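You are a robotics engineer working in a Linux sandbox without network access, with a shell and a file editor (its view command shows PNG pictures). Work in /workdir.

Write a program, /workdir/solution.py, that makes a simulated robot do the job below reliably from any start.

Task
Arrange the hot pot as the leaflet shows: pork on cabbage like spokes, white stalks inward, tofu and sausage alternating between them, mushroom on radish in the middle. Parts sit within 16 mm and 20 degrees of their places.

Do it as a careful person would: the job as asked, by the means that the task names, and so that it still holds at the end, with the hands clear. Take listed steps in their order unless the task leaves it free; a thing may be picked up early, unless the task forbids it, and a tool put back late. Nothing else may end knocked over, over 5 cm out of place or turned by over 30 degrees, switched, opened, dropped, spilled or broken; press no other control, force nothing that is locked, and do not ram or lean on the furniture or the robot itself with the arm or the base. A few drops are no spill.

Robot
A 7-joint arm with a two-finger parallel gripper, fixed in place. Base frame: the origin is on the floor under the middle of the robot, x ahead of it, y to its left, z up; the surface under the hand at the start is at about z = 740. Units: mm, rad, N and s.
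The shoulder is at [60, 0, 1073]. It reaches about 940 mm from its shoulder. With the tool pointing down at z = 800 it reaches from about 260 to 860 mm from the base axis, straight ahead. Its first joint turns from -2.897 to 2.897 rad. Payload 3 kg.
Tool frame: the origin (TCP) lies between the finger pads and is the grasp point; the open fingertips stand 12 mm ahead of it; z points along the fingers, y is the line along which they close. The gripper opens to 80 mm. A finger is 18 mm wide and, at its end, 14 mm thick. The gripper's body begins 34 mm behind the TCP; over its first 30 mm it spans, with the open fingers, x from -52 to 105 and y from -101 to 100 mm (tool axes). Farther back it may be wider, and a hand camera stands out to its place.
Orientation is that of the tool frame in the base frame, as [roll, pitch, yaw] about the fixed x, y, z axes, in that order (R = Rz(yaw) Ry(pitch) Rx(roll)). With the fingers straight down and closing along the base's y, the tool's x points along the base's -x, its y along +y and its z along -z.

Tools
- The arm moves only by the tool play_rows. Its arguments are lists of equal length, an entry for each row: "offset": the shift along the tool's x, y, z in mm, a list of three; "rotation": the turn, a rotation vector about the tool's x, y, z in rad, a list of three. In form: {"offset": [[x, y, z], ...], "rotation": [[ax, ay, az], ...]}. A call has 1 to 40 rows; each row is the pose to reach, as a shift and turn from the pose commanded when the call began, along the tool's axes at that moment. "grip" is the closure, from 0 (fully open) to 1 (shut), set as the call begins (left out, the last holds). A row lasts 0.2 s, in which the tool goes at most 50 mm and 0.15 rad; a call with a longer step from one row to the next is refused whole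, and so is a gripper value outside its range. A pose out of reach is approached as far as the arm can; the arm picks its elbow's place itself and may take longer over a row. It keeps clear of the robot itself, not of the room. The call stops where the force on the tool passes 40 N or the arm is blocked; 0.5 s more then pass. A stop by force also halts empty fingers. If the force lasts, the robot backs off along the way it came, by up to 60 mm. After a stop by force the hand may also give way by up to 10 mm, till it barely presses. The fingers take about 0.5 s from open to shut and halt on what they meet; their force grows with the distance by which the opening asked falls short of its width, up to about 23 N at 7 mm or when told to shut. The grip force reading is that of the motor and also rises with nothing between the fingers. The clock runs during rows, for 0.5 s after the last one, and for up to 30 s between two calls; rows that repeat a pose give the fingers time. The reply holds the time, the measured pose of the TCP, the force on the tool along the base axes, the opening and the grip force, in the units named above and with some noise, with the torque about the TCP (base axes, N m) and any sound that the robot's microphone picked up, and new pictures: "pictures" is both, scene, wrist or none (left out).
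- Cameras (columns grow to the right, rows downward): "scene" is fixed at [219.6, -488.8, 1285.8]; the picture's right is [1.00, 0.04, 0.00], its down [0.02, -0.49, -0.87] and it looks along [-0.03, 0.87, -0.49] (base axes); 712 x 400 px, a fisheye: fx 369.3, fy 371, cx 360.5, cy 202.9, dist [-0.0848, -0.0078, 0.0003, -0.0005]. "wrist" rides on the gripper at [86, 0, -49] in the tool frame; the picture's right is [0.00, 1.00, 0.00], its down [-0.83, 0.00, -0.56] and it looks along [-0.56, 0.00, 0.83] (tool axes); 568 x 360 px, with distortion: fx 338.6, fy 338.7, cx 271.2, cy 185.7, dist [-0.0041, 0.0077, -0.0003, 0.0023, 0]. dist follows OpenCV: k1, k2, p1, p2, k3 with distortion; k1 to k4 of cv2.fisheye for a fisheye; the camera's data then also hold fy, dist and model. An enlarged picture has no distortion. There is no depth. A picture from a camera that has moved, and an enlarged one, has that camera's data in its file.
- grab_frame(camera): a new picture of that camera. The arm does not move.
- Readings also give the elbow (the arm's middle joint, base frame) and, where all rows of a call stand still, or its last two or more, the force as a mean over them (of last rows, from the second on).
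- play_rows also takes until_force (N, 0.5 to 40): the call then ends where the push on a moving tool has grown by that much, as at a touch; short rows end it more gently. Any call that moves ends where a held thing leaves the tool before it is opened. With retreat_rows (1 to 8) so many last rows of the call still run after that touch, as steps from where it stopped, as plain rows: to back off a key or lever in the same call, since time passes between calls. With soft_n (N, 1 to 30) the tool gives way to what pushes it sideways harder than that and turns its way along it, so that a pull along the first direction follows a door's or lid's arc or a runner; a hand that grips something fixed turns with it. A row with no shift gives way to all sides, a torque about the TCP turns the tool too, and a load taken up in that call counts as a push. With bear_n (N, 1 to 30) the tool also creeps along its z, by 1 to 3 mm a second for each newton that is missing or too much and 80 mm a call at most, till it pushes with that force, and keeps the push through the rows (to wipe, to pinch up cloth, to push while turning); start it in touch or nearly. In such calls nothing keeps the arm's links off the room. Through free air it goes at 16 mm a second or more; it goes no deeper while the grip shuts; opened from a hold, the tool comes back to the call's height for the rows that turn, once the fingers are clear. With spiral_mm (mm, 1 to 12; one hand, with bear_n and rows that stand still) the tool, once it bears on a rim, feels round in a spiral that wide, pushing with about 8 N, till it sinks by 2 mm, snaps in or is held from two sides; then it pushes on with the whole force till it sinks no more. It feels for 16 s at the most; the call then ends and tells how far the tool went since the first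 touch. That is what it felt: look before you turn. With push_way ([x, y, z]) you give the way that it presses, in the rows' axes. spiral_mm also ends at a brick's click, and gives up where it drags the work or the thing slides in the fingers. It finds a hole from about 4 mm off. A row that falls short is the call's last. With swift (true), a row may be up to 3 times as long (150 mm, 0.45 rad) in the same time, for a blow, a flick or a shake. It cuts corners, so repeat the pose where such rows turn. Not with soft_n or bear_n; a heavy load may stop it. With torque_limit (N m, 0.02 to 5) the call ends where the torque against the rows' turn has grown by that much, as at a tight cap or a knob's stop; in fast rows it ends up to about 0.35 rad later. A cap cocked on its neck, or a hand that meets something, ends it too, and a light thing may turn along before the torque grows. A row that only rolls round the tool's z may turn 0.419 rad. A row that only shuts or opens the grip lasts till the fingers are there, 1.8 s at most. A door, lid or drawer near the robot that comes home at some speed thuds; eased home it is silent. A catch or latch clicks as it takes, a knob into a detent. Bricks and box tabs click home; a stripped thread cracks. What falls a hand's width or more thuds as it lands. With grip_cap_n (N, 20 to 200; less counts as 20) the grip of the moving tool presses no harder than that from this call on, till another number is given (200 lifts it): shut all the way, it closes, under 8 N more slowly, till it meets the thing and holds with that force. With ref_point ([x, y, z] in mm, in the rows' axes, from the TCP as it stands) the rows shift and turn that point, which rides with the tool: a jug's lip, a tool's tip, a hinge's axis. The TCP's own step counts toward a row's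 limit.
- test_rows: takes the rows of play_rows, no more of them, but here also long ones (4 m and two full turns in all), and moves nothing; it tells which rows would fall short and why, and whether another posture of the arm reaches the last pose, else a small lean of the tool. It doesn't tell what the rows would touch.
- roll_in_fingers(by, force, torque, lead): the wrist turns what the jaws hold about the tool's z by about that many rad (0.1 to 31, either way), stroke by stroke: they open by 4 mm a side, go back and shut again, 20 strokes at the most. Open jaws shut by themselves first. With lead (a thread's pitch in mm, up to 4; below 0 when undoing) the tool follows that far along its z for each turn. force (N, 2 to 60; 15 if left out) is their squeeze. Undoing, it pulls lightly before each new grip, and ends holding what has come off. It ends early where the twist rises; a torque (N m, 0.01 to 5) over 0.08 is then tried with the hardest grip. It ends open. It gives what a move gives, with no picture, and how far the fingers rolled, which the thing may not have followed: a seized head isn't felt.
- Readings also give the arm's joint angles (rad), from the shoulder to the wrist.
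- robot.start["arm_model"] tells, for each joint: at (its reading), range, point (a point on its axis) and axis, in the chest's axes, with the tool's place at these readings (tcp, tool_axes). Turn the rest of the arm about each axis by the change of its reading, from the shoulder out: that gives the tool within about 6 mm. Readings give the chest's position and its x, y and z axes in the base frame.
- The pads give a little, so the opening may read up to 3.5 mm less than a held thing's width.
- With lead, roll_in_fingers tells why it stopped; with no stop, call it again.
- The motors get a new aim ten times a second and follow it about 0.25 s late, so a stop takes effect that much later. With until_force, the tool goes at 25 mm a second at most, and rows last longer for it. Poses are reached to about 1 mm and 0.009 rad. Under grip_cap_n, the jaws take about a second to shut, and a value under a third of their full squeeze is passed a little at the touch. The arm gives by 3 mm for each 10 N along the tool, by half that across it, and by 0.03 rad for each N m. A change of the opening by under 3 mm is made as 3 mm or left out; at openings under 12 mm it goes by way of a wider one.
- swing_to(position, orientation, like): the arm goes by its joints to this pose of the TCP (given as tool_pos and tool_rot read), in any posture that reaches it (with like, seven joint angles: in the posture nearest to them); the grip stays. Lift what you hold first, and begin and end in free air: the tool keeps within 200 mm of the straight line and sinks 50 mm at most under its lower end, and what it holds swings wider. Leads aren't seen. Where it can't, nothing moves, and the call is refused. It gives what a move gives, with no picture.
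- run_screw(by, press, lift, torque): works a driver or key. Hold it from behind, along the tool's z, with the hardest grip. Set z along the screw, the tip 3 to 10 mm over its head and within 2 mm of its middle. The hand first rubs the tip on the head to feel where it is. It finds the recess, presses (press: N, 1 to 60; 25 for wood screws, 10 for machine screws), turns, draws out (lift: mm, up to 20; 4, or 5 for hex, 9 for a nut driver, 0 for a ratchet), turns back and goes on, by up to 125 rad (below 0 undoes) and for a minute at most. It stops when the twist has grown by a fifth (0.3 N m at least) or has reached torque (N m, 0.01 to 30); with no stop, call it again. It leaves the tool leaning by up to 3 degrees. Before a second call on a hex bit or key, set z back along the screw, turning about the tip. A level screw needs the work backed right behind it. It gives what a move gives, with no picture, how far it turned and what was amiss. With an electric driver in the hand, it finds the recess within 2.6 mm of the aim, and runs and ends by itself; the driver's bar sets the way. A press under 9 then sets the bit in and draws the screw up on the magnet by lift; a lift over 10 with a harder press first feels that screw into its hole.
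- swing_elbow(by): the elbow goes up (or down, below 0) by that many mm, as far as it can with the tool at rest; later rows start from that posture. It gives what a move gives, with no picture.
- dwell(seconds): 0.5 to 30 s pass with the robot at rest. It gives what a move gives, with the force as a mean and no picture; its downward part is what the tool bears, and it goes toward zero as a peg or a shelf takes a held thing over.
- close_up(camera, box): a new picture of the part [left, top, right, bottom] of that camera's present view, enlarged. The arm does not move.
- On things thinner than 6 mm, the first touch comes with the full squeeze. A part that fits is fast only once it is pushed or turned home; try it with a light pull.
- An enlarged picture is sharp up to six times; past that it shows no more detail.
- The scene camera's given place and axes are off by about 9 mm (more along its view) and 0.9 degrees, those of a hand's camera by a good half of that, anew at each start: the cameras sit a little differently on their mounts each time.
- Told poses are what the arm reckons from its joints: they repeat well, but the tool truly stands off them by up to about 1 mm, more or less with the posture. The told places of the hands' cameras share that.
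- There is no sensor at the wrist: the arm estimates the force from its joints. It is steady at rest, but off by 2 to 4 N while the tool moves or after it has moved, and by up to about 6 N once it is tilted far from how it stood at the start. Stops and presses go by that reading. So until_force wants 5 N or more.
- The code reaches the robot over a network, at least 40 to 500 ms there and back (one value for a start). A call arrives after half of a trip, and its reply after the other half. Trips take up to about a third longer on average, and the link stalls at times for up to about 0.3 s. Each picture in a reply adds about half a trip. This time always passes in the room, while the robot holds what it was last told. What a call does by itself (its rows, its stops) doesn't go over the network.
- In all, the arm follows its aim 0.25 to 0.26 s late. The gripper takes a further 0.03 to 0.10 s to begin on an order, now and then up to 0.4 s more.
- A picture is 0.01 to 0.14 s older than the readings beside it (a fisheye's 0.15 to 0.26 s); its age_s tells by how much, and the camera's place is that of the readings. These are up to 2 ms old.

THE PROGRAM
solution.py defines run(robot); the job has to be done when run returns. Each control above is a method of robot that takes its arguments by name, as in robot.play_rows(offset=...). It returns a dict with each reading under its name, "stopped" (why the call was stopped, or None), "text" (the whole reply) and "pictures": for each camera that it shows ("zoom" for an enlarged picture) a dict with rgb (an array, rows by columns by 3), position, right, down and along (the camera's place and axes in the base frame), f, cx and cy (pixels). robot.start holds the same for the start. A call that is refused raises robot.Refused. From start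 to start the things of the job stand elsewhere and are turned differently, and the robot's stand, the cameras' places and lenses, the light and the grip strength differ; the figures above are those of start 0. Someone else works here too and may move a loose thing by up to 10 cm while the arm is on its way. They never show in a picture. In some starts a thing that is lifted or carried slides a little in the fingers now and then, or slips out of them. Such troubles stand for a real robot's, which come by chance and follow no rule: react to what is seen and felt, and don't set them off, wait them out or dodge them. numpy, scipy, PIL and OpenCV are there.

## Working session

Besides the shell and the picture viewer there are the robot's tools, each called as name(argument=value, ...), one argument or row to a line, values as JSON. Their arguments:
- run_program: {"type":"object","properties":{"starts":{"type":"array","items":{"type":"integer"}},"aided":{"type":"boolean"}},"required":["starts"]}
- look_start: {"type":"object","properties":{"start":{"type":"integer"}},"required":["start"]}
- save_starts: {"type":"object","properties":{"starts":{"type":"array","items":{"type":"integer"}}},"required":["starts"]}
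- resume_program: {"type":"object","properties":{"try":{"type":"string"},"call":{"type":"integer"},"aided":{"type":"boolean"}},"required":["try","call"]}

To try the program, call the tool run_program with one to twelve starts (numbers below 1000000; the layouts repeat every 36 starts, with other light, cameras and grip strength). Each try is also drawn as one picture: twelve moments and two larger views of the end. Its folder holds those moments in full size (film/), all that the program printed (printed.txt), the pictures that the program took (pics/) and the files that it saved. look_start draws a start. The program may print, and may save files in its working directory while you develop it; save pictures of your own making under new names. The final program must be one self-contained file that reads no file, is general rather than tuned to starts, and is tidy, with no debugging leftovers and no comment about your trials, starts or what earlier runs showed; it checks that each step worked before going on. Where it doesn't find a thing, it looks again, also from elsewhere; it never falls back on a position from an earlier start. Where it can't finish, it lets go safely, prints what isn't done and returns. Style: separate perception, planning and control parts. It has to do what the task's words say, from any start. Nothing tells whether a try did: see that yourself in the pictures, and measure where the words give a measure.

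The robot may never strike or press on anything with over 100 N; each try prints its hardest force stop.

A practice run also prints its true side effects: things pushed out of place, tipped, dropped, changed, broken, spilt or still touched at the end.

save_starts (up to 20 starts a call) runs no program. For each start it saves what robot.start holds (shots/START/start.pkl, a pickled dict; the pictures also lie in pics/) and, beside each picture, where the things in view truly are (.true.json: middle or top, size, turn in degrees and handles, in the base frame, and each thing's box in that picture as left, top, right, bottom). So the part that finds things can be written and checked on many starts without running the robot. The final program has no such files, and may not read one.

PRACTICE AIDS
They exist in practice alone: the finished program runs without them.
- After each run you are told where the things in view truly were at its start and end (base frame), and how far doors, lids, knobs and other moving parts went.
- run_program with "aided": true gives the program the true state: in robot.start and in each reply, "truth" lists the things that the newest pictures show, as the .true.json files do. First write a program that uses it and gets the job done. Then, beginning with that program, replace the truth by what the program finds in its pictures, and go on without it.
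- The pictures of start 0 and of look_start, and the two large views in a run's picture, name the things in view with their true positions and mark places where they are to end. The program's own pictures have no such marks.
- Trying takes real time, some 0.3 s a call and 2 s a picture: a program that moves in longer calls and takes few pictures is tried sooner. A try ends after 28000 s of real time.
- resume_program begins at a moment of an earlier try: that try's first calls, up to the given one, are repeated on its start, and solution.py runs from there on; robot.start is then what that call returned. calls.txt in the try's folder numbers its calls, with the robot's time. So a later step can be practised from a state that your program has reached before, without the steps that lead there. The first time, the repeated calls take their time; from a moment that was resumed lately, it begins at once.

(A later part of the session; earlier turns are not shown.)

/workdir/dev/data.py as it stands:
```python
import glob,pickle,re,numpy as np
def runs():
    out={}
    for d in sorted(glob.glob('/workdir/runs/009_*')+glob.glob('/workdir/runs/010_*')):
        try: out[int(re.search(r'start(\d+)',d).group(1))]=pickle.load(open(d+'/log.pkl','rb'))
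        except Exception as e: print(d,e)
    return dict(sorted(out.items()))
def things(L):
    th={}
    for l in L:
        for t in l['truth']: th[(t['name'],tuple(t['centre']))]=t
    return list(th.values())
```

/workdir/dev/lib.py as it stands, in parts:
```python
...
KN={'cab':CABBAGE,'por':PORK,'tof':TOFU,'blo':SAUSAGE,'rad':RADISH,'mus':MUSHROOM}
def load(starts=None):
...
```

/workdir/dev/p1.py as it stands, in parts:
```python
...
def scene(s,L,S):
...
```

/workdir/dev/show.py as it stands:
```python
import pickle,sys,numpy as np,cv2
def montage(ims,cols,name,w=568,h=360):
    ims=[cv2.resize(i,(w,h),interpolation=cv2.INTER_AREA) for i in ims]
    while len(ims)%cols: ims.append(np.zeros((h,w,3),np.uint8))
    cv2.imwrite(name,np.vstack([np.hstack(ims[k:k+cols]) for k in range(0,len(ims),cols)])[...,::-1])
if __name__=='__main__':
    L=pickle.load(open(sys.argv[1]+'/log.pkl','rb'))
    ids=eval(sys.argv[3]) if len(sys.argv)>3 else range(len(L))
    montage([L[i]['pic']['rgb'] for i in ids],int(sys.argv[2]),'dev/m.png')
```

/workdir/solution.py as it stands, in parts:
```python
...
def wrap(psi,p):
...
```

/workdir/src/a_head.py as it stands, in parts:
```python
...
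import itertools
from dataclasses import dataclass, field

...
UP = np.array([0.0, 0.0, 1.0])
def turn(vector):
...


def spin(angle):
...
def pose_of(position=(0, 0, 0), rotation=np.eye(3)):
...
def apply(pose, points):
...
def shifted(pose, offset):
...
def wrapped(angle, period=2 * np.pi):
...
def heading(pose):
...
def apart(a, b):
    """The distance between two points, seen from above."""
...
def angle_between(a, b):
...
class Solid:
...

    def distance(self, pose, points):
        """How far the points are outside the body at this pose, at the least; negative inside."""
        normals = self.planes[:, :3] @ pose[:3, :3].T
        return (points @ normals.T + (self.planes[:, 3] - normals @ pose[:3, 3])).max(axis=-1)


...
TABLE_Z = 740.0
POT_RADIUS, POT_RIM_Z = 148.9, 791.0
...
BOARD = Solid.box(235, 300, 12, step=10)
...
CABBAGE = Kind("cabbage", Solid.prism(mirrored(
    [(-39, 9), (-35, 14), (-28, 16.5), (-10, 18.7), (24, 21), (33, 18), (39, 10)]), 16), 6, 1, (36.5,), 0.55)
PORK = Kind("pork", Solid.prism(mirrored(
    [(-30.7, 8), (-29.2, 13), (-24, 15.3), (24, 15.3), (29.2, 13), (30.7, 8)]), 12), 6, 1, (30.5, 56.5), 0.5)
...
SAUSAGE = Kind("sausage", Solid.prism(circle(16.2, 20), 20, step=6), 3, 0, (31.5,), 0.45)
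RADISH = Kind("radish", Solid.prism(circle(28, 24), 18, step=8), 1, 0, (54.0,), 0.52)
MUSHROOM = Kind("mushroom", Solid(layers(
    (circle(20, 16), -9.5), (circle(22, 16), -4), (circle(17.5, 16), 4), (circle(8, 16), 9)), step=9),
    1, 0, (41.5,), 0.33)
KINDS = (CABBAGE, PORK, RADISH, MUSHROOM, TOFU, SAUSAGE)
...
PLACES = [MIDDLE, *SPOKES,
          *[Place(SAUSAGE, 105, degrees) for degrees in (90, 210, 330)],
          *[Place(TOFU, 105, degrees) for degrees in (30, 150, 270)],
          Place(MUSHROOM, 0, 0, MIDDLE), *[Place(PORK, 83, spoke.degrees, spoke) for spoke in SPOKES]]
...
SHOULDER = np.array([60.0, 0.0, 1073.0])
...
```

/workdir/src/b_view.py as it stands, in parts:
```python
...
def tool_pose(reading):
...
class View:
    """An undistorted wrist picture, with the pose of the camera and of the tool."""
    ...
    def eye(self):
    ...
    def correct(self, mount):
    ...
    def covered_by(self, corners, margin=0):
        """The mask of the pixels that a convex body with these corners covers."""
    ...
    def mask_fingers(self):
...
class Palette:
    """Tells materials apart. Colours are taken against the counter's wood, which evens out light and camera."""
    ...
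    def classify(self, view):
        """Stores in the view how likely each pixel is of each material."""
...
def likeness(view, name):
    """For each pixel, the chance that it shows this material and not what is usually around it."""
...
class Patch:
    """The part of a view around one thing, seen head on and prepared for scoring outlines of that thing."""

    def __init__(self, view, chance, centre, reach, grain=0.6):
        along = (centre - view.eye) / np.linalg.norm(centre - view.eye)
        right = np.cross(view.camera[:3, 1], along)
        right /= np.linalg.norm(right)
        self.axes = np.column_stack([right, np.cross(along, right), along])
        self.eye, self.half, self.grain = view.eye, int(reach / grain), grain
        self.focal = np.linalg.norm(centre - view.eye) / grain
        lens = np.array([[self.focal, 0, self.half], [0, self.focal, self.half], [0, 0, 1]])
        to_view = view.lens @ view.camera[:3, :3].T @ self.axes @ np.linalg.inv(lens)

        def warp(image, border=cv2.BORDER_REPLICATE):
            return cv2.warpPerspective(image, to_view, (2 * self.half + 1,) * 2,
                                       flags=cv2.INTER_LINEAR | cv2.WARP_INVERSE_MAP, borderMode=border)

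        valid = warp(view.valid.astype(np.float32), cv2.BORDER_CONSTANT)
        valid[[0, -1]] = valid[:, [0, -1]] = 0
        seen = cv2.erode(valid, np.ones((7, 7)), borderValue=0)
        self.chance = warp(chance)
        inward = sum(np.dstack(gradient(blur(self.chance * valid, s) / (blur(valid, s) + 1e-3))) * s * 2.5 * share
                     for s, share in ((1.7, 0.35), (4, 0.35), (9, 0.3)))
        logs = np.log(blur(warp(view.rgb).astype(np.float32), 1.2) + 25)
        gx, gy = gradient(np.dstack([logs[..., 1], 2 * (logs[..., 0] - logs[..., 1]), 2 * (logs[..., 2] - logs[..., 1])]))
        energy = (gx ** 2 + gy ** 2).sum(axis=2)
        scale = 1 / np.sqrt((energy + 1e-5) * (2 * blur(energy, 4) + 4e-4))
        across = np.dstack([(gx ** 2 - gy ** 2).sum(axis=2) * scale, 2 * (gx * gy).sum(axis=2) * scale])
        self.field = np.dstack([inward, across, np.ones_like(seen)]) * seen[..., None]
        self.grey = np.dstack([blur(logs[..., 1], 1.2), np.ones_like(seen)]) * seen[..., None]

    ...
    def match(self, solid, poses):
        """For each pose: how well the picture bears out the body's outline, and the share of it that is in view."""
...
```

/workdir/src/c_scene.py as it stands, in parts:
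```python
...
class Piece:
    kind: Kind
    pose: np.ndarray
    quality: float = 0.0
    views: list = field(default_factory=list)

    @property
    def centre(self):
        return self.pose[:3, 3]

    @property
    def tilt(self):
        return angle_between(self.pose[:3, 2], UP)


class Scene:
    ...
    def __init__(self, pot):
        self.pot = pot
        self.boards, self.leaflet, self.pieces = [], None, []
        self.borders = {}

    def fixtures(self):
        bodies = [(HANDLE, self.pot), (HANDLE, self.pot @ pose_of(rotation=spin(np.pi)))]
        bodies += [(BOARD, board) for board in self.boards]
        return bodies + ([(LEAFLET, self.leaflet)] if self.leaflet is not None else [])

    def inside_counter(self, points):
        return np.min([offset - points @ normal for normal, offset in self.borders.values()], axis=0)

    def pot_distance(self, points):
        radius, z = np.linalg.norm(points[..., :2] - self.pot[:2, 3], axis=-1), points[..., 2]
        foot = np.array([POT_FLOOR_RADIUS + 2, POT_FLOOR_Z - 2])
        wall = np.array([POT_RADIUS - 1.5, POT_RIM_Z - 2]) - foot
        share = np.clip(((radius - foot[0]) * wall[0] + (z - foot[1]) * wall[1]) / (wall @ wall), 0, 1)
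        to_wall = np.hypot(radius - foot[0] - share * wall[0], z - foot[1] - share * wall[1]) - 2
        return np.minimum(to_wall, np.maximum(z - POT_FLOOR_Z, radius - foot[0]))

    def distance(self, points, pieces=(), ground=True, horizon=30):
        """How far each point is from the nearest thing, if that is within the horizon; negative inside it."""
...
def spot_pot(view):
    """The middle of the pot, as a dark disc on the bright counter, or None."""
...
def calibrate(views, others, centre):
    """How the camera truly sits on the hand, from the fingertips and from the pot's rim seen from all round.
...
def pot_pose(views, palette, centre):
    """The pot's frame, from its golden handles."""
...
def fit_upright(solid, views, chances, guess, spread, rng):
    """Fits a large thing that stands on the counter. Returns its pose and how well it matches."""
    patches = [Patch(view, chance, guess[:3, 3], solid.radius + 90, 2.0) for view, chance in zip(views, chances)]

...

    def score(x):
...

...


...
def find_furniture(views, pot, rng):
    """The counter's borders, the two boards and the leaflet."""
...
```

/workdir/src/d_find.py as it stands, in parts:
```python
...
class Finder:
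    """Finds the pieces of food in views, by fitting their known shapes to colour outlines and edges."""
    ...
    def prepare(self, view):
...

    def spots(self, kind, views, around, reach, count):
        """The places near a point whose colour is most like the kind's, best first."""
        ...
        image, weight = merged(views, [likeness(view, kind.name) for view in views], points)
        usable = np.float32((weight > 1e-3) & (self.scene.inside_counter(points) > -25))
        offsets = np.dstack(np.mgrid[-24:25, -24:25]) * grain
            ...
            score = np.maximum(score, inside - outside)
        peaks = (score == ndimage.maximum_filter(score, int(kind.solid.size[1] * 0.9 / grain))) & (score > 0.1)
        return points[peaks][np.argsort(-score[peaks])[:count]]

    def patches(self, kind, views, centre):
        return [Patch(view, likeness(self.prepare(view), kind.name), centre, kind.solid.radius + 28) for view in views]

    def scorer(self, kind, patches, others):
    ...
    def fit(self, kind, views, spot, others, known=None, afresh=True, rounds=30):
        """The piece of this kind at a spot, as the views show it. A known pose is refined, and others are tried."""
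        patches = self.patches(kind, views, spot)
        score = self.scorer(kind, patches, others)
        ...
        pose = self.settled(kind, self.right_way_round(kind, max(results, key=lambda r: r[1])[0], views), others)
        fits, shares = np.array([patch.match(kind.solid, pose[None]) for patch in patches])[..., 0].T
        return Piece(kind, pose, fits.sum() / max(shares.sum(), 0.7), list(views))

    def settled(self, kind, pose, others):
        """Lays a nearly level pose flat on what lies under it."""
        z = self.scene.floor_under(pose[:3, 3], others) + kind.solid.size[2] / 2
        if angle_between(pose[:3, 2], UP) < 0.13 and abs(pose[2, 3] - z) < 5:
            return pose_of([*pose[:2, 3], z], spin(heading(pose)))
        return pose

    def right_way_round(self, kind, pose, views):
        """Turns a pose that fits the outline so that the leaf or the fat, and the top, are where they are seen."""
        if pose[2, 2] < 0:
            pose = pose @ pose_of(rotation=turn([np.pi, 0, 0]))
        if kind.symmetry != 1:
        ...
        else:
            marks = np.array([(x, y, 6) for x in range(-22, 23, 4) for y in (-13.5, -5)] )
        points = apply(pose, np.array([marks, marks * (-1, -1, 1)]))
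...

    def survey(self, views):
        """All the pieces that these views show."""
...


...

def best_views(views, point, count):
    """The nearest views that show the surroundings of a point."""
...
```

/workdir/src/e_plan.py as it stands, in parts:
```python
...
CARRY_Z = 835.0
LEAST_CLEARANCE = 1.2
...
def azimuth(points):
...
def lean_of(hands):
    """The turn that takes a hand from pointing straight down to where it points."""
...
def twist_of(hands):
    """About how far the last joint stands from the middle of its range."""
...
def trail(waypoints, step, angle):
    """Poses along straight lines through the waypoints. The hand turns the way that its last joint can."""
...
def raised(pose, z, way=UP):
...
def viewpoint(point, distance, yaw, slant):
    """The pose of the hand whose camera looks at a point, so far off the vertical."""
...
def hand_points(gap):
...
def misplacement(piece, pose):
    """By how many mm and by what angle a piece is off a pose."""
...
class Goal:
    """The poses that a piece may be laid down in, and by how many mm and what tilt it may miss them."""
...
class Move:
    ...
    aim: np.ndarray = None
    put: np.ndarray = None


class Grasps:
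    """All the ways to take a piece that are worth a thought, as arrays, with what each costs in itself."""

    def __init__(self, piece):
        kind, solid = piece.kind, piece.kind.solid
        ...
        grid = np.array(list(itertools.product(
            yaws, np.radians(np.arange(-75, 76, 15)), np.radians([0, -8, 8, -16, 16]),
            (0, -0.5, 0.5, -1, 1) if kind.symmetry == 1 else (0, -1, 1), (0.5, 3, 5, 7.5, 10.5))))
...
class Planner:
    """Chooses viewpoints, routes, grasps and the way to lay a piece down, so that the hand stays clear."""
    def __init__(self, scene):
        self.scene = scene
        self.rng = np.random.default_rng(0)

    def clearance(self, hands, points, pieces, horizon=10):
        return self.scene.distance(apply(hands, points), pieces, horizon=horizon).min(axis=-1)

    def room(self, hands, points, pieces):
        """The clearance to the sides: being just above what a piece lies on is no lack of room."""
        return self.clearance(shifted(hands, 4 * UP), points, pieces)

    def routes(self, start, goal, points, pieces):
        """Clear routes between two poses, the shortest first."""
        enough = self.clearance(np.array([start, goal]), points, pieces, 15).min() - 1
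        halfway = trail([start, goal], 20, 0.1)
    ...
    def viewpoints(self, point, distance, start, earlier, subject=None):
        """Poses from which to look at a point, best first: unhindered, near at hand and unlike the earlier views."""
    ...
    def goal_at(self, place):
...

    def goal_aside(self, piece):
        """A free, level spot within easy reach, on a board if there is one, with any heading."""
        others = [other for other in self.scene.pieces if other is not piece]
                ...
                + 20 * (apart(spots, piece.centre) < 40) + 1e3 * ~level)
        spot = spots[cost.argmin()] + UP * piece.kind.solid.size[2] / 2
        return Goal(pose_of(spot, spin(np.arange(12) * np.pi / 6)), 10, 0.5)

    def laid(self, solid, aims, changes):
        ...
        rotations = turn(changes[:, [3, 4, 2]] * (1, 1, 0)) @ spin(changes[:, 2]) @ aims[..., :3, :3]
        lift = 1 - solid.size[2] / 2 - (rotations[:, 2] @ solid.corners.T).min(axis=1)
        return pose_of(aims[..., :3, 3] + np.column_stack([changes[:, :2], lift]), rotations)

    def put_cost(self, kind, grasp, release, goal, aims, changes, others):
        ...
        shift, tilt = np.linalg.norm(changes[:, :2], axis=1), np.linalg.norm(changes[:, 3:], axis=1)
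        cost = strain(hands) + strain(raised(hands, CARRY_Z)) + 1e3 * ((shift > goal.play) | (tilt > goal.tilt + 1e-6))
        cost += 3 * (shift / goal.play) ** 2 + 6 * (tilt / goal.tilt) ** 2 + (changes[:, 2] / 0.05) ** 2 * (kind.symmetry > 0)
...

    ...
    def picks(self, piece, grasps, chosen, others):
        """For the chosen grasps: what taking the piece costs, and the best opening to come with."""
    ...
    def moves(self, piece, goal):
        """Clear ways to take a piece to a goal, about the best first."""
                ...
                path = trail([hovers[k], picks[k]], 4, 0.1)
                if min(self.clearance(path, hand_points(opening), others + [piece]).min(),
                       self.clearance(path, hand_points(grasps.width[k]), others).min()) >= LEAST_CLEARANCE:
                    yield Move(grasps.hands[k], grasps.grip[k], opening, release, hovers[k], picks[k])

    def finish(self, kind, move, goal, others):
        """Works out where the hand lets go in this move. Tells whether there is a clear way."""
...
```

View /workdir/dev/m.png

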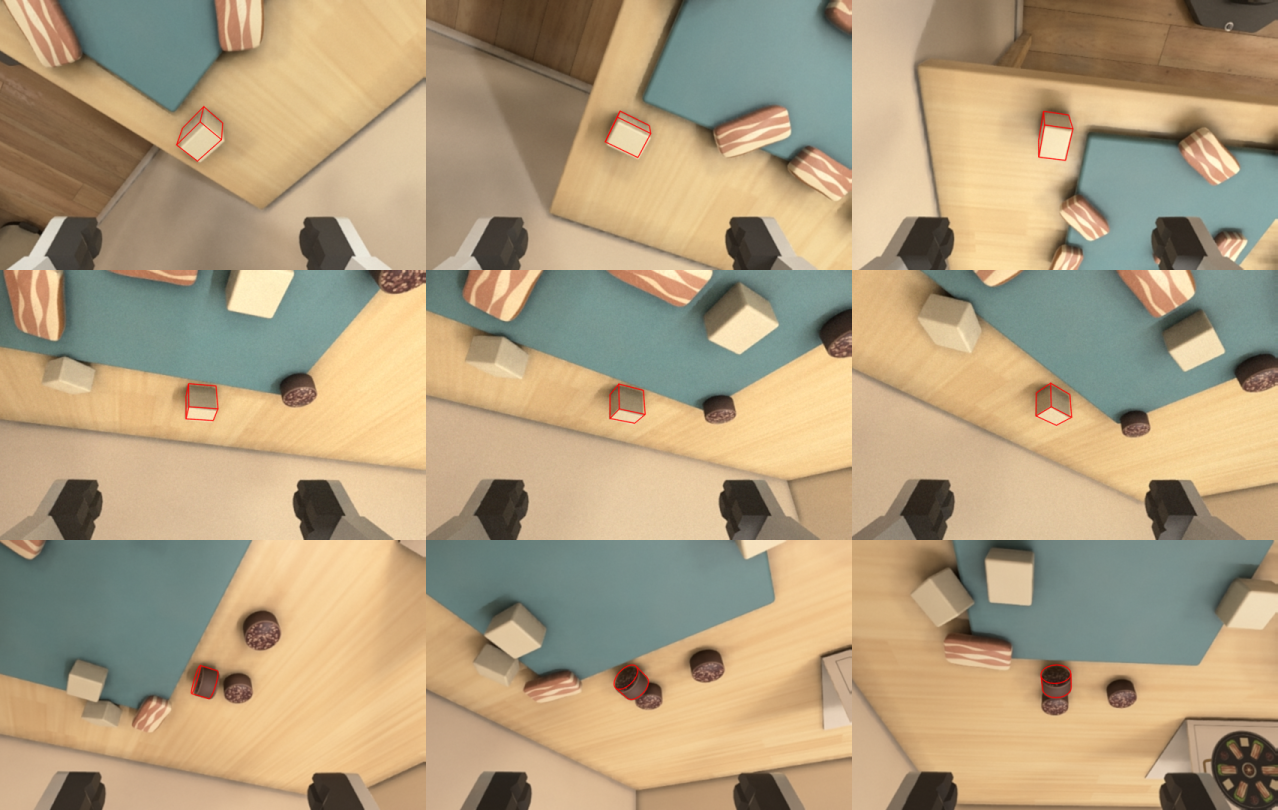

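```bash
cd /workdir; python3 - <<'E'
def sub(f,*pairs):
    s=open(f).read()
    for a,b in zip(pairs[::2],pairs[1::2]):
        assert s.count(a)==1,(f,a,s.count(a)); s=s.replace(a,b)
    open(f,'w').write(s)
open('dev/ed.py','w').write('''def sub(f,*pairs):
    f='/workdir/src/'+f if '/' not in f else f
    s=open(f).read()
    for a,b in zip(pairs[::2],pairs[1::2]):
        assert s.count(a)==1,(f,a,s.count(a)); s=s.replace(a,b)
    open(f,'w').write(s)
''')
sub('src/b_view.py','def __init__(self, view, chance, centre, reach, grain=0.6):','def __init__(self, view, chance, valid, centre, reach, grain=0.6):',
 'valid = warp(view.valid.astype(np.float32), cv2.BORDER_CONSTANT)','valid = warp(valid.astype(np.float32), cv2.BORDER_CONSTANT)')
sub('src/c_scene.py','patches = [Patch(view, chance, guess[:3, 3], solid.radius + 90, 2.0) for view, chance in zip(views, chances)]',
 'patches = [Patch(view, chance, view.valid, guess[:3, 3], solid.radius + 90, 2.0)\n               for view, chance in zip(views, chances)]',
 '''    views: list = field(default_factory=list)
''','''    seen_closely: bool = False
    setbacks: int = 0
''')
sub('src/a_head.py','from dataclasses import dataclass, field','from collections import Counter\nfrom dataclasses import dataclass',
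'''    def distance(self, pose, points):''','''    def depth(self, rotations):
        """How far the body's lowest point lies under its middle."""
        return -(rotations[..., 2, :3] @ self.corners.T).min(axis=-1)

    def distance(self, pose, points):''')
sub('src/e_plan.py','''        lift = 1 - solid.size[2] / 2 - (rotations[:, 2] @ solid.corners.T).min(axis=1)''','''        lift = 1 + solid.depth(rotations) - solid.depth(aims)''',
'np.radians(np.arange(-75, 76, 15))','np.radians(np.arange(-90, 91, 15))',
'''    def goal_aside(self, piece):
        """A free, level spot within easy reach, on a board if there is one, with any heading."""''','''    def goal_aside(self, piece, upright=True):
        """A free, level spot within easy reach, on a board if there is one, with any heading."""''',
'''        spot = spots[cost.argmin()] + UP * piece.kind.solid.size[2] / 2
        return Goal(pose_of(spot, spin(np.arange(12) * np.pi / 6)), 10, 0.5)''','''        lie = np.eye(3) if upright else piece.pose[:3, :3]
        spot = spots[cost.argmin()] + UP * piece.kind.solid.depth(lie)
        return Goal(pose_of(spot, spin(np.arange(12) * np.pi / 6) @ lie), 10, 0.5 if upright else 0.1)''',
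'''        self.rng = np.random.default_rng(0)

    def clearance''','''        self.rng = np.random.default_rng(0)
        self.refused = []

    def strain(self, hands):
        """The strain, with no hope for poses like those that the arm has refused."""
        cost = strain(hands)
        for pose in self.refused:
            alike = np.sum(hands[..., :3, :3] * pose[:3, :3], axis=(-1, -2)) > 1 + 2 * np.cos(0.2)
            cost = cost + 1e3 * (alike & (apart(hands[..., :3, 3], pose[:3, 3]) < 30))
        return cost

    def clearance''',
'''        cost = strain(hands) + strain(raised(hands, CARRY_Z)) + 1e3 * ((shift > goal.play) | (tilt > goal.tilt + 1e-6))''',
'''        cost = self.strain(hands) + strain(raised(hands, CARRY_Z)) + 1e3 * ((shift > goal.play) | (tilt > goal.tilt))''',
'''                if min(self.clearance(path, hand_points(opening), others + [piece]).min(),
                       self.clearance(path, hand_points(grasps.width[k]), others).min()) >= LEAST_CLEARANCE:
''','''                clear = min(self.clearance(path, hand_points(opening), others + [piece]).min(),
                            self.clearance(path, hand_points(grasps.width[k]), others).min())
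                if clear >= LEAST_CLEARANCE and self.strain(picks[k]) < 1e3:
''')
s=open('src/d_find.py').read()
a=s.index('    def survey(self')
s=s[:a]+'''    def agreement(self, piece, views):
        """For each view: how well it bears out the piece where it is believed to be, and how much of it is in view."""
        patches = self.patches(piece.kind, views, piece.centre, self.scene.besides(piece))
        fits, shares = np.array([patch.match(piece.kind.solid, piece.pose[None]) for patch in patches])[..., 0].T
        return fits / np.maximum(shares, 0.3), shares

    def revise(self, piece, views, wanted):
        """Corrects a piece's pose from these views if they show it, and forgets the piece if it is not there."""
        fits, shares = self.agreement(piece, views)
        shown = shares > (0.4 if wanted else 0.7)
        if not wanted and (shown.sum() < 2 or piece.seen_closely and fits[shown].min() > 0.8 * piece.quality):
            return
        views = [view for view, shows in zip(views, shown) if shows] or views
        found = self.fit(piece.kind, views, piece.centre, self.scene.besides(piece), piece.pose)
        if found.quality < piece.kind.least:
            self.scene.forget(piece)
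        else:
            piece.pose, piece.quality, piece.seen_closely = found.pose, found.quality, True

    def discover(self, views, around, reach):
        """Adds the pieces within reach of a point that these views show and that are not known yet."""
        for kind in KINDS:
            lacking, known, found = self.scene.lacking(kind), self.scene.pieces, []
            for spot in self.spots(kind, views, around, reach):
                taken = any(overlaps(spot, piece, kind) for piece in known + found)
                shown = best_views(views, spot, 3)
                if not taken and len(shown) > 1:
                    found += [self.fit(kind, shown, spot, known)]
                    found = [piece for piece in found if piece.quality >= kind.least
                             and not any(overlaps(piece.centre, other, kind) for other in known)]
            found.sort(key=lambda piece: -piece.quality)
            known += [piece for rank, piece in enumerate(found) if rank < lacking or piece.quality > kind.least + 0.15]

    def update(self, views, around, reach, wanted=None):
        """Brings what is known of the surroundings of a point up to date."""
        for piece in sorted(self.scene.pieces, key=lambda piece: apart(piece.centre, around)):
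            if apart(piece.centre, around) < reach + 30 and (piece is wanted or not self.scene.lying_on(piece)):
                self.revise(piece, views, piece is wanted)
        self.discover(views, around, (reach, reach))


def overlaps(point, piece, kind):
    """Whether what looks like a kind at a point is better explained by a piece that is there."""
    if (piece.kind, kind) in ((CABBAGE, PORK), (RADISH, MUSHROOM), (CABBAGE, SAUSAGE), (CABBAGE, MUSHROOM)):
        return False
    return piece.kind.solid.distance(piece.pose, np.array([*point[:2], piece.centre[2]])) < 4


'''+s[s.index('def best_views'):]
open('src/d_find.py','w').write(s)
sub('src/d_find.py','def spots(self, kind, views, around, reach, count):','def spots(self, kind, views, around, reach):',
'(self.scene.inside_counter(points) > -25)','(self.scene.inside_counter(points) > 3)',
'''        peaks = (score == ndimage.maximum_filter(score, int(kind.solid.size[1] * 0.9 / grain))) & (score > 0.1)
        return points[peaks][np.argsort(-score[peaks])[:count]]''','''        peaks = (score == ndimage.maximum_filter(score, int(kind.solid.size[1] * 0.9 / grain))) & (score > 0.15)
        return points[peaks][np.argsort(-score[peaks])[:2 * kind.count + 10]]''',
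'''    def patches(self, kind, views, centre):
        return [Patch(view, likeness(self.prepare(view), kind.name), centre, kind.solid.radius + 28) for view in views]
''','''    def patches(self, kind, views, centre, others):
        """The views' parts around a point, less what other pieces hide."""
        patches = []
        for view in map(self.prepare, views):
            valid = view.valid.copy()
            for other in others:
                nearer = np.linalg.norm(centre - view.eye) - np.linalg.norm(other.centre - view.eye)
                if nearer > 5 and apart(other.centre, centre) < 100 and other.centre[2] > centre[2] - 10:
                    valid[view.covered_by(apply(other.pose, other.kind.solid.corners))] = 0
            patches.append(Patch(view, likeness(view, kind.name), valid, centre, kind.solid.radius + 28))
        return patches
''',
'patches = self.patches(kind, views, spot)','patches = self.patches(kind, views, spot, others)',
'''        fits, shares = np.array([patch.match(kind.solid, pose[None]) for patch in patches])[..., 0].T
        return Piece(kind, pose, fits.sum() / max(shares.sum(), 0.7), list(views))
''','''        fits, shares = np.array([patch.match(kind.solid, pose[None]) for patch in patches])[..., 0].T
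        weakest = (fits / np.maximum(shares, 0.01))[shares >= min(0.5, shares.max())].min()
        return Piece(kind, self.right_side_up(pose, known), min(fits.sum() / max(shares.sum(), 0.7), 1.6 * weakest))

    def right_side_up(self, pose, known):
        """A piece on its side has tipped off a board, so its top faces away from that, unless it is known."""
        if pose[2, 2] > 0.4:
            return pose
        board = min(self.scene.boards, key=lambda board: apart(board[:3, 3], pose[:3, 3]))
        top = board[:3, :3] @ ((pose[:3, 3] - board[:3, 3]) @ board[:3, :3] / BOARD.size * (1, 1, 0)) ** 7
        if known is not None and known[2, 2] < 0.4 and abs(known[:3, 2] @ pose[:3, 2]) > 0.7:
            top = known[:3, 2]
        return pose if pose[:3, 2] @ top > 0 else pose @ pose_of(rotation=turn([np.pi, 0, 0]))
''',
"for y in (-13.5, -5)] )","for y in (-13.5, -5)])")
sub('src/c_scene.py','''        self.borders = {}

''','''        self.borders = {}
        self.lost_at = pot[:3, 3]

    def besides(self, piece):
        return [other for other in self.pieces if other is not piece]

    def lacking(self, kind):
        return max(kind.count - sum(piece.kind is kind for piece in self.pieces), 0)

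    def forget(self, piece):
        self.pieces.remove(piece)
        self.lost_at = piece.centre

    def lying_on(self, piece):
        above = apply(piece.pose, piece.kind.solid.top) + 5 * UP
        return [other for other in self.besides(piece) if other.centre[2] > piece.centre[2] + 5
                and other.kind.solid.distance(other.pose, above).min() < 0]

''')
E
cat > src/f_control.py <<'E'


# ======================================================================================================
# Control
# ======================================================================================================

class Setback(Exception):
    """A step did not work out."""


class Arm:
    """Moves the hand, works the fingers and takes pictures, and checks each time what came of it."""

    def __init__(self, robot):
        self.robot, self.reading = robot, robot.start
        self.mount = None
        self.asked = 80.0

    @property
    def pose(self):
        return tool_pose(self.reading)

    @property
    def gap(self):
        return self.reading["finger_gap"]

    @property
    def holds(self):
        return self.reading["gripper_force"] > 0.5

    def rows(self, poses):
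        steps = np.linalg.inv(self.pose) @ poses
        return {"offset": steps[:, :3, 3].tolist(),
                "rotation": Rotation.from_matrix(steps[:, :3, :3]).as_rotvec().tolist()}

    def can_follow(self, route):
        try:
            return "would fall short" not in self.robot.test_rows(**self.rows(trail([self.pose, *route], 130, 0.7)))
        except self.robot.Refused:
            return False

    def play(self, route, step, **options):
        """Plays a route until something stops it. Returns how many mm the hand ends from its last pose."""
        poses = trail([self.pose, *route], step, 0.13)
        for first in range(0, len(poses), 20):
            self.reading = self.robot.play_rows(**self.rows(poses[first:first + 20]), **options)
            if self.reading["stopped"] or np.linalg.norm(self.pose[:3, 3] - poses[:first + 20][-1, :3, 3]) > 10:
                break
        marks = [(0, 0, 0), (40, 0, 0), (0, 40, 0)]
        return np.linalg.norm(apply(self.pose, marks) - apply(route[-1], marks), axis=1).max()

    def follow(self, route, opening=None, step=40):
        """Goes through free air, setting the fingers on the way."""
        options = {}
        if opening is not None and abs(opening - self.asked) > 0.1:
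            self.asked, options = opening, {"grip": 1 - opening / 80}
        if self.play(route, step, **options) > 8:
            raise Setback(f"the arm did not get there ({self.reading['stopped']})")

    def feel_to(self, pose):
        """Goes slowly and stops at a touch. Returns how many mm it fell short."""
        return self.play([pose], 5, until_force=7)

    def set_fingers(self, opening):
        self.asked = opening
        self.reading = self.robot.play_rows(offset=[[0, 0, 0]], rotation=[[0, 0, 0]], grip=1 - opening / 80)

    def lift_elbow(self):
        """Moves near the base let the elbow sink to one side, which narrows what the arm can reach."""
        if abs(self.reading["joint angles"][2]) > 0.45:
            try:
                self.reading = self.robot.swing_elbow(by=200)
            except self.robot.Refused:
                pass

    def view(self):
        view = View(self.robot.grab_frame(camera="wrist")["pictures"]["wrist"], self.pose, self.gap)
        if self.mount is not None:
            view.correct(self.mount)
            view.mask_fingers()
        return view
E
cat > src/g_job.py <<'E'


# ======================================================================================================
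# The job
# ======================================================================================================

MOST_TRIES = 10
MOST_SEARCHES = 8


class Cook:
    """Fills the leaflet's places in its order. Every step starts from what was last seen, so mishaps are mended."""

    def __init__(self, robot):
        self.arm = Arm(robot)
        self.scene = self.finder = self.planner = None
        self.tries = Counter()
        self.searches = 0

    # -------------------------------------------------------------------------------------------- looking

    def view_from_above(self, point, distance, yaw, slant):
        """A view from so high up that nothing on the counter is in the way."""
        self.arm.follow([viewpoint(np.asarray(point, float), distance, yaw, slant)], 80)
        return self.arm.view()

    def find_pot(self):
        """The pot's middle and four views of it from all round."""
        ahead = azimuth(self.arm.pose[:3, 3])
        for bearing in ahead + np.array([0, -0.5, -1.0, 0.5, -1.5, 1.0]):
            point = SHOULDER * (1, 1, 0) + (500 * np.cos(bearing), 500 * np.sin(bearing), 765)
            centre = spot_pot(self.view_from_above(point, 480, bearing, 0.49))
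            if centre is not None:
                centre = spot_pot(self.view_from_above((*centre, 770), 430, azimuth(centre), 0.18))
            if centre is not None:
                return centre, [self.view_from_above((*centre, 770), 435, azimuth(centre) + yaw, slant)
                                for yaw, slant in ((-1.3, 0.52), (0, 0.18), (1.5, 0.52), (3.1, 0.26))]
        raise Setback("the pot is not to be seen")

    def get_bearings(self):
        """Finds the pot, the camera's true place on the hand, the furniture and the food."""
        self.arm.follow([raised(self.arm.pose, 1120)], 80)
        centre, pot_views = self.find_pot()
        pot = pot_pose(pot_views, Palette(pot_views), centre)
        others = [self.view_from_above(apply(pot, [(x, y, 15)])[0], 430, heading(pot) + np.pi / 2, slant)
                  for x, y, slant in ((350, -90, 0.26), (350, 100, 0.52), (0, 200, 0.52),
                                      (-350, 100, 0.52), (-350, -90, 0.26))]
        calibration = calibrate(pot_views, others, centre)
        if calibration is None:
            raise Setback("the views of the pot do not agree")
        self.arm.mount, centre = calibration
        views = pot_views + others
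        for view in views:
            view.correct(self.arm.mount)
            view.mask_fingers()
        palette = Palette(views)
        for view in views:
            palette.classify(view)
        self.scene = find_furniture(views, pot_pose(pot_views, palette, centre), np.random.default_rng(0))
        self.finder, self.planner = Finder(self.scene, palette), Planner(self.scene)
        self.finder.discover(views, self.scene.pot[:3, 3], (640, 400))

    def route(self, start, goal, points, pieces, before=(), after=()):
        """A clear route that the arm can follow, with what comes before and after it, or None."""
        routes = itertools.islice(self.planner.routes(start, goal, points, pieces), 2)
        return next((route for route in routes if self.arm.can_follow([*before, *route, *after])), None)

    def look(self, point, distance, reach, wanted=None):
        """Looks at a point from two sides and takes in what is around it."""
        views = []
        for _ in range(2):
            self.arm.lift_elbow()
            hands = self.planner.viewpoints(point, distance, self.arm.pose, views, wanted)[:24]
            routes = (self.route(self.arm.pose, hand, hand_points(80), self.scene.pieces) for hand in hands)
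            route = next((route for route in routes if route), None)
            if route is None:
                raise Setback("there is no place to look from")
            self.arm.follow(route, 80)
            views.append(self.arm.view())
        self.finder.update(views, point, reach, wanted)
        return views

    def inspect(self, piece):
        return self.look(piece.centre, 220, 80, piece)

    def search(self):
        """Looks for missing pieces where one was last seen, and then all over the counter."""
        self.searches += 1
        start = np.array([*self.scene.lost_at[:2], TABLE_Z + 15])
        points = apply(self.scene.pot, list(itertools.product((-450, -240, 0, 240, 450), (-100, 100), [15])))
        for point in [start, *sorted(points, key=lambda point: apart(point, start))]:
            if any(map(self.scene.lacking, KINDS)):
                self.look(point, 330, 170)

    # ------------------------------------------------------------------------------------------- carrying

    def choose(self, piece, goal):
        """The best move that the arm can make all through, with the route to its beginning, or None."""
        self.planner.refused = []
        others, start = self.scene.besides(piece), self.arm.pose
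        for move in itertools.islice(self.planner.moves(piece, goal), 25):
            if not self.planner.finish(piece.kind, move, goal, others):
                continue
            route = self.route(start, move.hover, hand_points(80), self.scene.pieces, after=[move.pick, move.hover])
            if route is None:
                self.planner.refused.append(move.pick)
            elif self.route(move.hover, raised(move.put, CARRY_Z), move.loaded(piece.kind), others, route, [move.put]):
                return move, route
            else:
                self.planner.refused.append(move.put)
        return None

    def take(self, piece, move, route, views):
        """Takes a piece, after a last look from just above it, and lifts it."""
        self.arm.follow(route, move.opening)
        shift = self.finder.confirm(piece, views, self.arm.view())
        if shift is None:
            raise Setback(f"the {piece.kind.name} or its neighbour has moved")
        move.pick = shifted(move.pick, shift)
        if self.arm.feel_to(move.pick) > 4:
            raise Setback(f"the fingers met something at the {piece.kind.name}")
        self.arm.set_fingers(move.grip)
        if not self.arm.holds:
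            self.arm.set_fingers(move.opening)
            self.arm.set_fingers(move.grip - 1.5)
        if not self.arm.holds:
            raise Setback(f"the fingers closed on no {piece.kind.name}")

    def lay(self, piece, move, goal):
        """Carries a piece that is held to its goal and lets go of it there."""
        others = self.scene.besides(piece)
        self.arm.follow([move.hover], step=20)
        route = self.route(self.arm.pose, raised(move.put, CARRY_Z), move.loaded(piece.kind), others, after=[move.put])
        if route is None or not self.arm.holds:
            raise Setback(f"the {piece.kind.name} did not come along")
        self.arm.follow(route)
        self.arm.view()
        if not self.arm.holds:
            raise Setback(f"the {piece.kind.name} slipped out")
        if self.arm.feel_to(move.put) > 8:
            raise Setback(f"the {piece.kind.name} met something")
        self.arm.set_fingers(move.release)

    def carry(self, piece, move, route, goal, views):
        try:
            self.take(piece, move, route, views)
            self.lay(piece, move, goal)
        except Setback:
            piece.setbacks += 1
            raise
        finally:
            if self.arm.asked < move.release:
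                self.arm.set_fingers(move.release)
            piece.pose = self.arm.pose @ np.linalg.inv(move.grasp)
            self.arm.follow([raised(self.arm.pose, CARRY_Z)], step=20)
        self.inspect(piece)

    def shift(self, piece, place):
        """Brings a piece to a place, or aside if that is None or can't be done in one move."""
        views = self.inspect(piece)
        if piece not in self.scene.pieces or place and self.occupant(place):
            return
        goals = [self.planner.goal_at(place)] if place else []
        if piece.setbacks or not place:
            goals += [self.planner.goal_aside(piece, upright) for upright in (True, False)[:1 + (piece.tilt > 1)]]
        for goal in goals:
            choice = self.choose(piece, goal)
            if choice:
                return self.carry(piece, *choice, goal, views)
        piece.setbacks += 1

    # ------------------------------------------------------------------------------------------- deciding

    def occupant(self, place):
        """The piece that sits rightly at a place, or None. What has been hard to mend may use more of the margin."""
        if place.base and not self.occupant(place.base):
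            return None
        limits = (11, 0.2) if self.tries[place] < 4 else (14.5, 0.31)
        pose = place.pose(self.scene.pot)
        return next((piece for piece in self.scene.pieces
                     if piece.kind is place.kind and np.less(misplacement(piece, pose), limits).all()), None)

    def spare(self, kind):
        settled = [self.occupant(place) for place in PLACES]
        return [piece for piece in self.scene.pieces if piece.kind is kind and piece not in settled]

    def fill(self, place):
        """Does the next thing that helps to fill a place."""
        self.tries[place] += 1
        pose, pot = place.pose(self.scene.pot), self.scene.pot[:3, 3]

        def bother(piece):
            outside = apart(piece.centre, pot) > POT_RADIUS
            return 500 * outside + 300 * piece.setbacks + 300 * piece.tilt + apart(piece.centre, pose[:3, 3])

        piece = min(self.spare(place.kind), key=bother)
        others = [other for other in self.scene.besides(piece) if not place.base or other is not self.occupant(place.base)]
        in_the_way = self.scene.lying_on(piece) + [
            other for other in others
            if place.kind.solid.distance(pose, apply(other.pose, other.kind.solid.middles) - 4 * UP).min() < 2]
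        if piece.setbacks >= 3 and piece.setbacks % 2:
            piece.setbacks += 1
            in_the_way += sorted(others, key=lambda other: apart(other.centre, piece.centre))[:1]
        if in_the_way:
            self.shift((self.scene.lying_on(in_the_way[0]) + in_the_way)[0], None)
        else:
            self.shift(piece, place)

    def next_place(self):
        return next((place for place in PLACES if not self.occupant(place) and self.tries[place] < MOST_TRIES
                     and self.spare(place.kind) and (not place.base or self.occupant(place.base))), None)

    def arrange(self):
        checked = False
        for _ in range(len(PLACES) * MOST_TRIES):
            try:
                if any(map(self.scene.lacking, KINDS)) and self.searches < MOST_SEARCHES:
                    self.search()
                place = self.next_place()
                if place:
                    checked = False
                    self.fill(place)
                elif checked:
                    return
                else:
                    self.look(self.scene.pot[:3, 3] + 25 * UP, 340, 140)
                    checked = True
            except Setback as setback:
                print(f"Trying again: {setback}.")


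def run(robot):
    cook = Cook(robot)
    for _ in range(3):
        try:
            cook.get_bearings()
            break
        except Setback as setback:
            print(f"Looking again: {setback}.")
    else:
        print("Not done: nothing was arranged, because the pot was not found.")
        return
    cook.arrange()
    undone = [str(place) for place in PLACES if not cook.occupant(place)]
    print("Not done: " + ", ".join(undone) + "." if undone else "The hot pot is arranged.")
E
python3 - <<'E'
import sys;sys.path.insert(0,'/workdir/dev')
from ed import sub
sub('e_plan.py','''    put: np.ndarray = None

''','''    put: np.ndarray = None

    def loaded(self, kind):
        """Points on the hand and on the piece that it holds."""
        return np.vstack([hand_points(self.release), apply(np.linalg.inv(self.grasp), kind.solid.middles[::2])])

''')
sub('d_find.py','''    def discover(self''','''    def confirm(self, piece, views, view):
        """By how much a last view moves a piece; None if that or a neighbour is no longer where it was."""
        for other in self.scene.pieces:
            if apart(other.centre, piece.centre) < 90 and other.seen_closely and not self.scene.lying_on(other):
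                (fit,), (share,) = self.agreement(other, [view])
                if share > 0.6 and fit < 0.45 * other.quality:
                    return None
        found = self.fit(piece.kind, views + [view], piece.centre, self.scene.besides(piece), piece.pose, afresh=False)
        shift = (found.centre - piece.centre) * (1, 1, 0)
        return shift if np.linalg.norm(shift) < 4 else None

    def discover(self''')
E
cat > dev/wrap.py <<'E'


# ---- development logging
import pickle as _pk, sys as _sys, time as _time, traceback as _tb
_LOG = open('log.txt', 'w', buffering=1); _V = []; _ST = {}
def _l(*a): print('%6.1f' % _ST['cook'].arm.reading['time_s'] if 'cook' in _ST else '', *a, file=_LOG)
np.set_printoptions(suppress=True, precision=1, linewidth=200)
def _p(p): return '%s(%.0f,%.0f,%.0f y%.0f t%.0f q%.2f)' % (p.kind.name[:3], *p.centre, np.degrees(heading(p.pose)), np.degrees(p.tilt), p.quality)
def _hook(cls, name, after, before=None):
    f = getattr(cls, name)
    def g(self, *a, **k):
        b = before(self, *a, **k) if before else None
        try: r = f(self, *a, **k)
        except Setback as e:
            if not getattr(e, 'told', 0): e.told = 1; _l('SETBACK', name, e)
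            raise
        after(self, r, b, *a, **k); return r
    setattr(cls, name, g)
def _snap():
    S = _ST['cook'].scene
    return None if S is None else [(p.kind.name, p.pose.copy(), p.quality, p.seen_closely) for p in S.pieces]
class _Spy:
    def __init__(s, r): s._r = r
    def __getattr__(s, n):
        f = getattr(s._r, n)
        if n in ('start', 'Refused'): return f
        def g(**k):
            _ST['calls'] = _ST.get('calls', 0) + 1
            r = f(**k); _ST['reply'] = r
            if n == 'test_rows' and 'would fall short' in r: _l('  test_rows no:', str(r['would fall short'])[:200])
            if n in ('play_rows', 'swing_elbow') and r['stopped']: _l('  STOPPED', r['stopped'], r['ft_force'])
            if n in ('play_rows', 'swing_elbow') and 'sound' in r['text']: _l('  SOUND', [x for x in r['text'].split('\n') if 'sound' in x])
            if n == 'swing_elbow': _l('  elbow', r['joint angles'])
            return r
        return g
def _view(self, v, b):
    r = _ST['reply']; v.n = len(_V)
    _V.append(dict(pic={k: x for k, x in r['pictures']['wrist'].items() if k != 'rgb'}, jpg=cv2.imencode('.png', r['pictures']['wrist']['rgb'])[1], tool=v.tool, gap=v.gap, truth=r.get('truth'), pieces=_snap(), by=_sys._getframe(2).f_code.co_name, call=_ST['calls'], move=_ST.get('move')))
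_hook(Arm, 'view', _view)
_hook(Arm, 'set_fingers', lambda s, r, b, w: _l('  fingers %.1f -> %.1f %.1fN' % (w, s.gap, s.reading['gripper_force'])))
_hook(Arm, 'feel_to', lambda s, r, b, p: _l('  feel short %.1f' % r, (s.pose - p)[:3, 3], 'F', s.reading['ft_force'], 'grip', s.gap, s.reading['gripper_force'], 'q3 %.1f' % s.reading['joint angles'][2]))
_hook(Arm, 'follow', lambda *a, **k: None)
def _upd(s, r, b, views, around, reach, wanted=None):
    out = []
    for p in s.scene.pieces:
        if p not in b: out.append('+' + _p(p))
        elif p is wanted or np.linalg.norm(p.centre - b[p][:3, 3]) > 3 or angle_between(p.pose[:3, 2], b[p][:3, 2]) > .2: out.append(('*' if p is wanted else '~') + _p(p) + 'd%.0f' % np.linalg.norm(p.centre - b[p][:3, 3]))
    out += ['-' + _p(p) for p in b if p not in s.scene.pieces]
    _l('  look', [v.n for v in views], *out)
_hook(Finder, 'update', _upd, lambda s, *a, **k: {p: p.pose.copy() for p in s.scene.pieces})
_hook(Finder, 'confirm', lambda s, r, b, p, vs, v: _l('  confirm', v.n, r))
_hook(Cook, 'get_bearings', lambda s, r, b: _l('bearings', s.arm.mount[:3], s.arm.mount[3:] * 57.3, s.scene.pot[:2, 3], round(np.degrees(heading(s.scene.pot)), 1), *map(_p, s.scene.pieces)))
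_hook(Cook, 'fill', lambda *a: None, lambda s, place: _l('FILL', place, 'try', s.tries[place], 'call', _ST['calls'], 'cpu %.0f' % _time.process_time()))
_hook(Cook, 'search', lambda *a: None, lambda s: _l('SEARCH', [k.name for k in KINDS if s.scene.lacking(k)]))
def _ch(s, r, b, p, goal):
    if r is None: return _l('  no move', _p(p), 'play', goal.play, goal.tilt)
    m = r[0]; _ST['move'] = (p.kind.name, m.grasp.copy(), m.put.copy()); T = m.put @ np.linalg.inv(m.grasp)
    _l('  move' + ' ASIDE' * (goal.play == 10), 'g', m.grasp[:3, 3], 'op %.0f lean %.0f/%.0f tw %.1f/%.1f' % (m.opening, np.degrees(np.linalg.norm(lean_of(m.pick))), np.degrees(np.linalg.norm(lean_of(m.put))), twist_of(m.pick), twist_of(m.put)), 'to', T[:3, 3], 'r %.0f' % apart(m.pick[:3, 3], SHOULDER))
_hook(Cook, 'choose', _ch)
for _n in ('take', 'lay', 'look'): _hook(Cook, _n, lambda *a, **k: None)
_init = Cook.__init__
def _i(s, robot): _init(s, robot); _ST['cook'] = s
Cook.__init__ = _i
_run = run
def run(robot):
    try: _run(_Spy(robot))
    except Exception: _tb.print_exc(); _l(_tb.format_exc())
    c = _ST['cook']; S = c.scene
    if S is not None:
        _l('END cpu %.0f' % _time.process_time(), *map(_p, S.pieces))
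        _pk.dump(dict(views=_V, mount=c.arm.mount, palette=c.finder.palette.__dict__, scene={k: x for k, x in S.__dict__.items() if k != 'pieces'}, end=_snap()), open('log.pkl', 'wb'))
    else: _pk.dump(dict(views=_V), open('log.pkl', 'wb'))
E
cat > dev/build.sh <<'E'
#!/bin/bash
cd /workdir; cat src/*.py > solution.py; [ "$1" = final ] || cat dev/wrap.py >> solution.py; python3 -c "import ast;ast.parse(open('solution.py').read())"; python3 -m pyflakes solution.py 2>/dev/null | head; wc -l solution.py
E
chmod +x dev/build.sh; dev/build.sh
cat > dev/d1.py <<'E'
from lib import *
from multiprocessing import Pool
def job(s0):
  for s,L,V,P,S in load([s0]):
    t0=time.time();F=Finder(S,P);F.discover(V[2:11],S.pot[:3,3],(640,400));ps=S.pieces;bad=[]
    for t in things(L):
        k=KN.get(t['name'][:3])
        if not k: continue
        p=min([p for p in ps if p.kind is k],key=lambda p:np.linalg.norm(p.centre-t['centre']));d=np.linalg.norm(p.centre-t['centre'])
        dy=np.degrees(wrapped(heading(p.pose)-np.radians(t['yaw']),2*np.pi/k.symmetry)) if k.symmetry and t['tilt']<60 else 0
        if d>5 or abs(dy)>10 or abs(np.degrees(p.tilt)-t['tilt'])>15: bad.append((k.name[:3],int(d),int(dy),int(np.degrees(p.tilt)),t['tilt']))
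    print(s,round(time.time()-t0),[sum(p.kind is k for p in ps) for k in KINDS],bad,flush=True);return s,[(p.kind.name,p.pose,p.quality) for p in ps]
with Pool(2) as pool: out=dict(pool.map(job,[1,2,3,5,6,7,*range(12,22)]))
pickle.dump(out,open('dev/found.pkl','wb'))
E
export OMP_NUM_THREADS=1 OPENBLAS_NUM_THREADS=1; python3 dev/d1.py
```

```text
1596 solution.py
3 11 [5, 6, 1, 1, 2, 3] [('cab', 107, -49, 0, 0), ('tof', 274, 0, 34, 90), ('sau', 8, 0, 34, 0)]
1 19 [5, 5, 1, 1, 3, 3] [('cab', 103, -121, 0, 19), ('por', 118, 82, 0, 31), ('tof', 4, -5, 106, 34)]
5 17 [5, 6, 1, 1, 3, 3] [('cab', 83, 174, 0, 0)]
2 12 [5, 5, 1, 1, 3, 2] [('cab', 99, 177, 0, 0), ('tof', 3, 0, 9, 25), ('por', 92, -84, 0, 0), ('por', 11, -1, 22, 0)]
6 15 [5, 5, 1, 1, 3, 3] [('cab', 98, 115, 21, 0), ('cab', 6, 5, 21, 0), ('por', 72, 75, 10, 20), ('sau', 7, 0, 40, 0)]
12 18 [5, 5, 1, 1, 3, 3] [('cab', 80, 159, 0, 19), ('por', 98, -131, 18, 0)]
7 15 [6, 5, 1, 1, 3, 3] [('por', 100, -44, 9, 22)]
13 18 [5, 6, 1, 1, 3, 3] [('cab', 105, 0, 0, 16), ('tof', 3, 0, 103, 30)]
14 22 [6, 6, 1, 1, 3, 3] [('cab', 5, 1, 15, 0), ('sau', 8, 0, 42, 0)]
16 22 [5, 6, 1, 1, 2, 3] [('cab', 118, -62, 9, 0), ('tof', 160, -29, 0, 0)]
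15 15 [5, 5, 1, 1, 3, 3] [('cab', 139, 24, 0, 18), ('por', 8, 0, 9, 25), ('tof', 4, 1, 104, 31), ('por', 133, -77, 0, 16)]
17 15 [6, 6, 1, 1, 3, 1] [('sau', 92, 0, 39, 0), ('sau', 151, 0, 39, 0)]
18 17 [6, 5, 1, 1, 2, 3] [('tof', 108, -23, 0, 0), ('por', 62, 177, 24, 0), ('sau', 7, 0, 44, 0)]
20 18 [6, 6, 0, 1, 3, 3] []
19 18 [6, 5, 1, 1, 3, 3] [('por', 88, 158, 12, 0)]
21 20 [6, 5, 1, 1, 2, 2] [('tof', 135, 33, 0, 0), ('por', 157, 16, 17, 0), ('sau', 82, 0, 0, 0)]
```

```bash
cd /workdir; export OMP_NUM_THREADS=1 OPENBLAS_NUM_THREADS=1; cat > dev/d2.py <<'E'
from lib import *
for s,L,V,P,S in load(eval(sys.argv[1])):
    F=Finder(S,P);V=V[2:11]
    for k in (CABBAGE,PORK,TOFU,SAUSAGE):
      sp=F.spots(k,V,S.pot[:3,3],(640,400))
      for t in things(L):
        if KN.get(t['name'][:3]) is not k: continue
        c=np.array(t['centre']);d=apart(sp,c);i=d.argmin();vs=best_views(V,sp[i],3);p=F.fit(k,vs,sp[i],[]);S.pieces=[p];f,sh=F.agreement(p,vs)
        if p.quality<k.least+.03 or d[i]>12 or len(vs)<2: print(s,k.name,i,len(sp),d[i].round(),round(p.quality,2),f,sh,np.linalg.norm(p.centre-c).round())
E
python3 dev/d2.py "[1,2,17,21]"
```

```text
1 cabbage 4 10 6.0 1.08 [1.06] [1.] 3.0
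1 pork 5 22 2.0 0.55 [0.55] [1.] 8.0
2 cabbage 0 10 4.0 1.08 [1.08] [1.] 13.0
2 pork 2 16 4.0 0.89 [0.88] [1.] 2.0
17 sausage 1 9 10.0 0.83 [0.82] [1.] 9.0
17 sausage 0 9 4.0 0.82 [0.81] [1.] 8.0
21 cabbage 3 8 13.0 0.78 [0.83 0.72] [1. 1.] 4.0
21 tofu 1 16 137.0 0.76 [0.89 0.8  0.58] [1. 1. 1.] 136.0
21 sausage 0 16 7.0 0.81 [0.8] [1.] 9.0
```

```bash
cd /workdir; export OMP_NUM_THREADS=1 OPENBLAS_NUM_THREADS=1; python3 - <<'E'
import sys;sys.path.insert(0,'/workdir/dev')
from ed import sub
sub('d_find.py','if not taken and len(shown) > 1:','if not taken and len(shown) > (0 if lacking else 1):')
E
python3 dev/d1.py | cut -c1-150; dev/build.sh
```

```text
3 17 [6, 6, 1, 1, 3, 3] [('sau', 8, 0, 34, 0)]
1 25 [6, 6, 1, 1, 3, 3] [('por', 8, 0, 0, 31)]
5 24 [6, 6, 1, 1, 3, 3] []
2 19 [6, 6, 1, 1, 3, 3] [('cab', 12, 0, 5, 0), ('tof', 2, 0, 106, 25), ('por', 11, 1, 22, 0), ('sau', 5, 0, 25, 0)]
6 21 [6, 6, 1, 1, 3, 3] [('sau', 8, 0, 42, 0)]
12 23 [6, 6, 1, 1, 3, 3] [('sau', 7, 0, 39, 0)]
7 13 [6, 6, 1, 1, 3, 3] [('sau', 8, 0, 42, 0)]
13 17 [6, 6, 1, 1, 3, 3] [('tof', 3, 0, 103, 30)]
14 21 [6, 6, 1, 1, 3, 3] [('cab', 5, 1, 15, 0), ('sau', 8, 0, 42, 0)]
16 18 [6, 6, 1, 1, 3, 3] [('por', 5, 3, 17, 19), ('sau', 9, 0, 50, 0)]
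15 16 [6, 6, 1, 1, 3, 3] [('tof', 2, -2, 102, 31), ('por', 9, 0, 0, 16)]
17 17 [6, 6, 1, 1, 3, 3] [('sau', 8, 0, 47, 0), ('sau', 7, 0, 43, 0)]
18 15 [6, 6, 1, 1, 2, 3] [('tof', 108, -23, 0, 0)]
20 16 [6, 6, 1, 1, 3, 3] []
19 16 [6, 6, 1, 1, 3, 3] []
21 18 [6, 5, 1, 1, 2, 3] [('tof', 135, 33, 0, 0), ('por', 157, 16, 17, 0), ('sau', 9, 0, 47, 0)]
1596 solution.py
```

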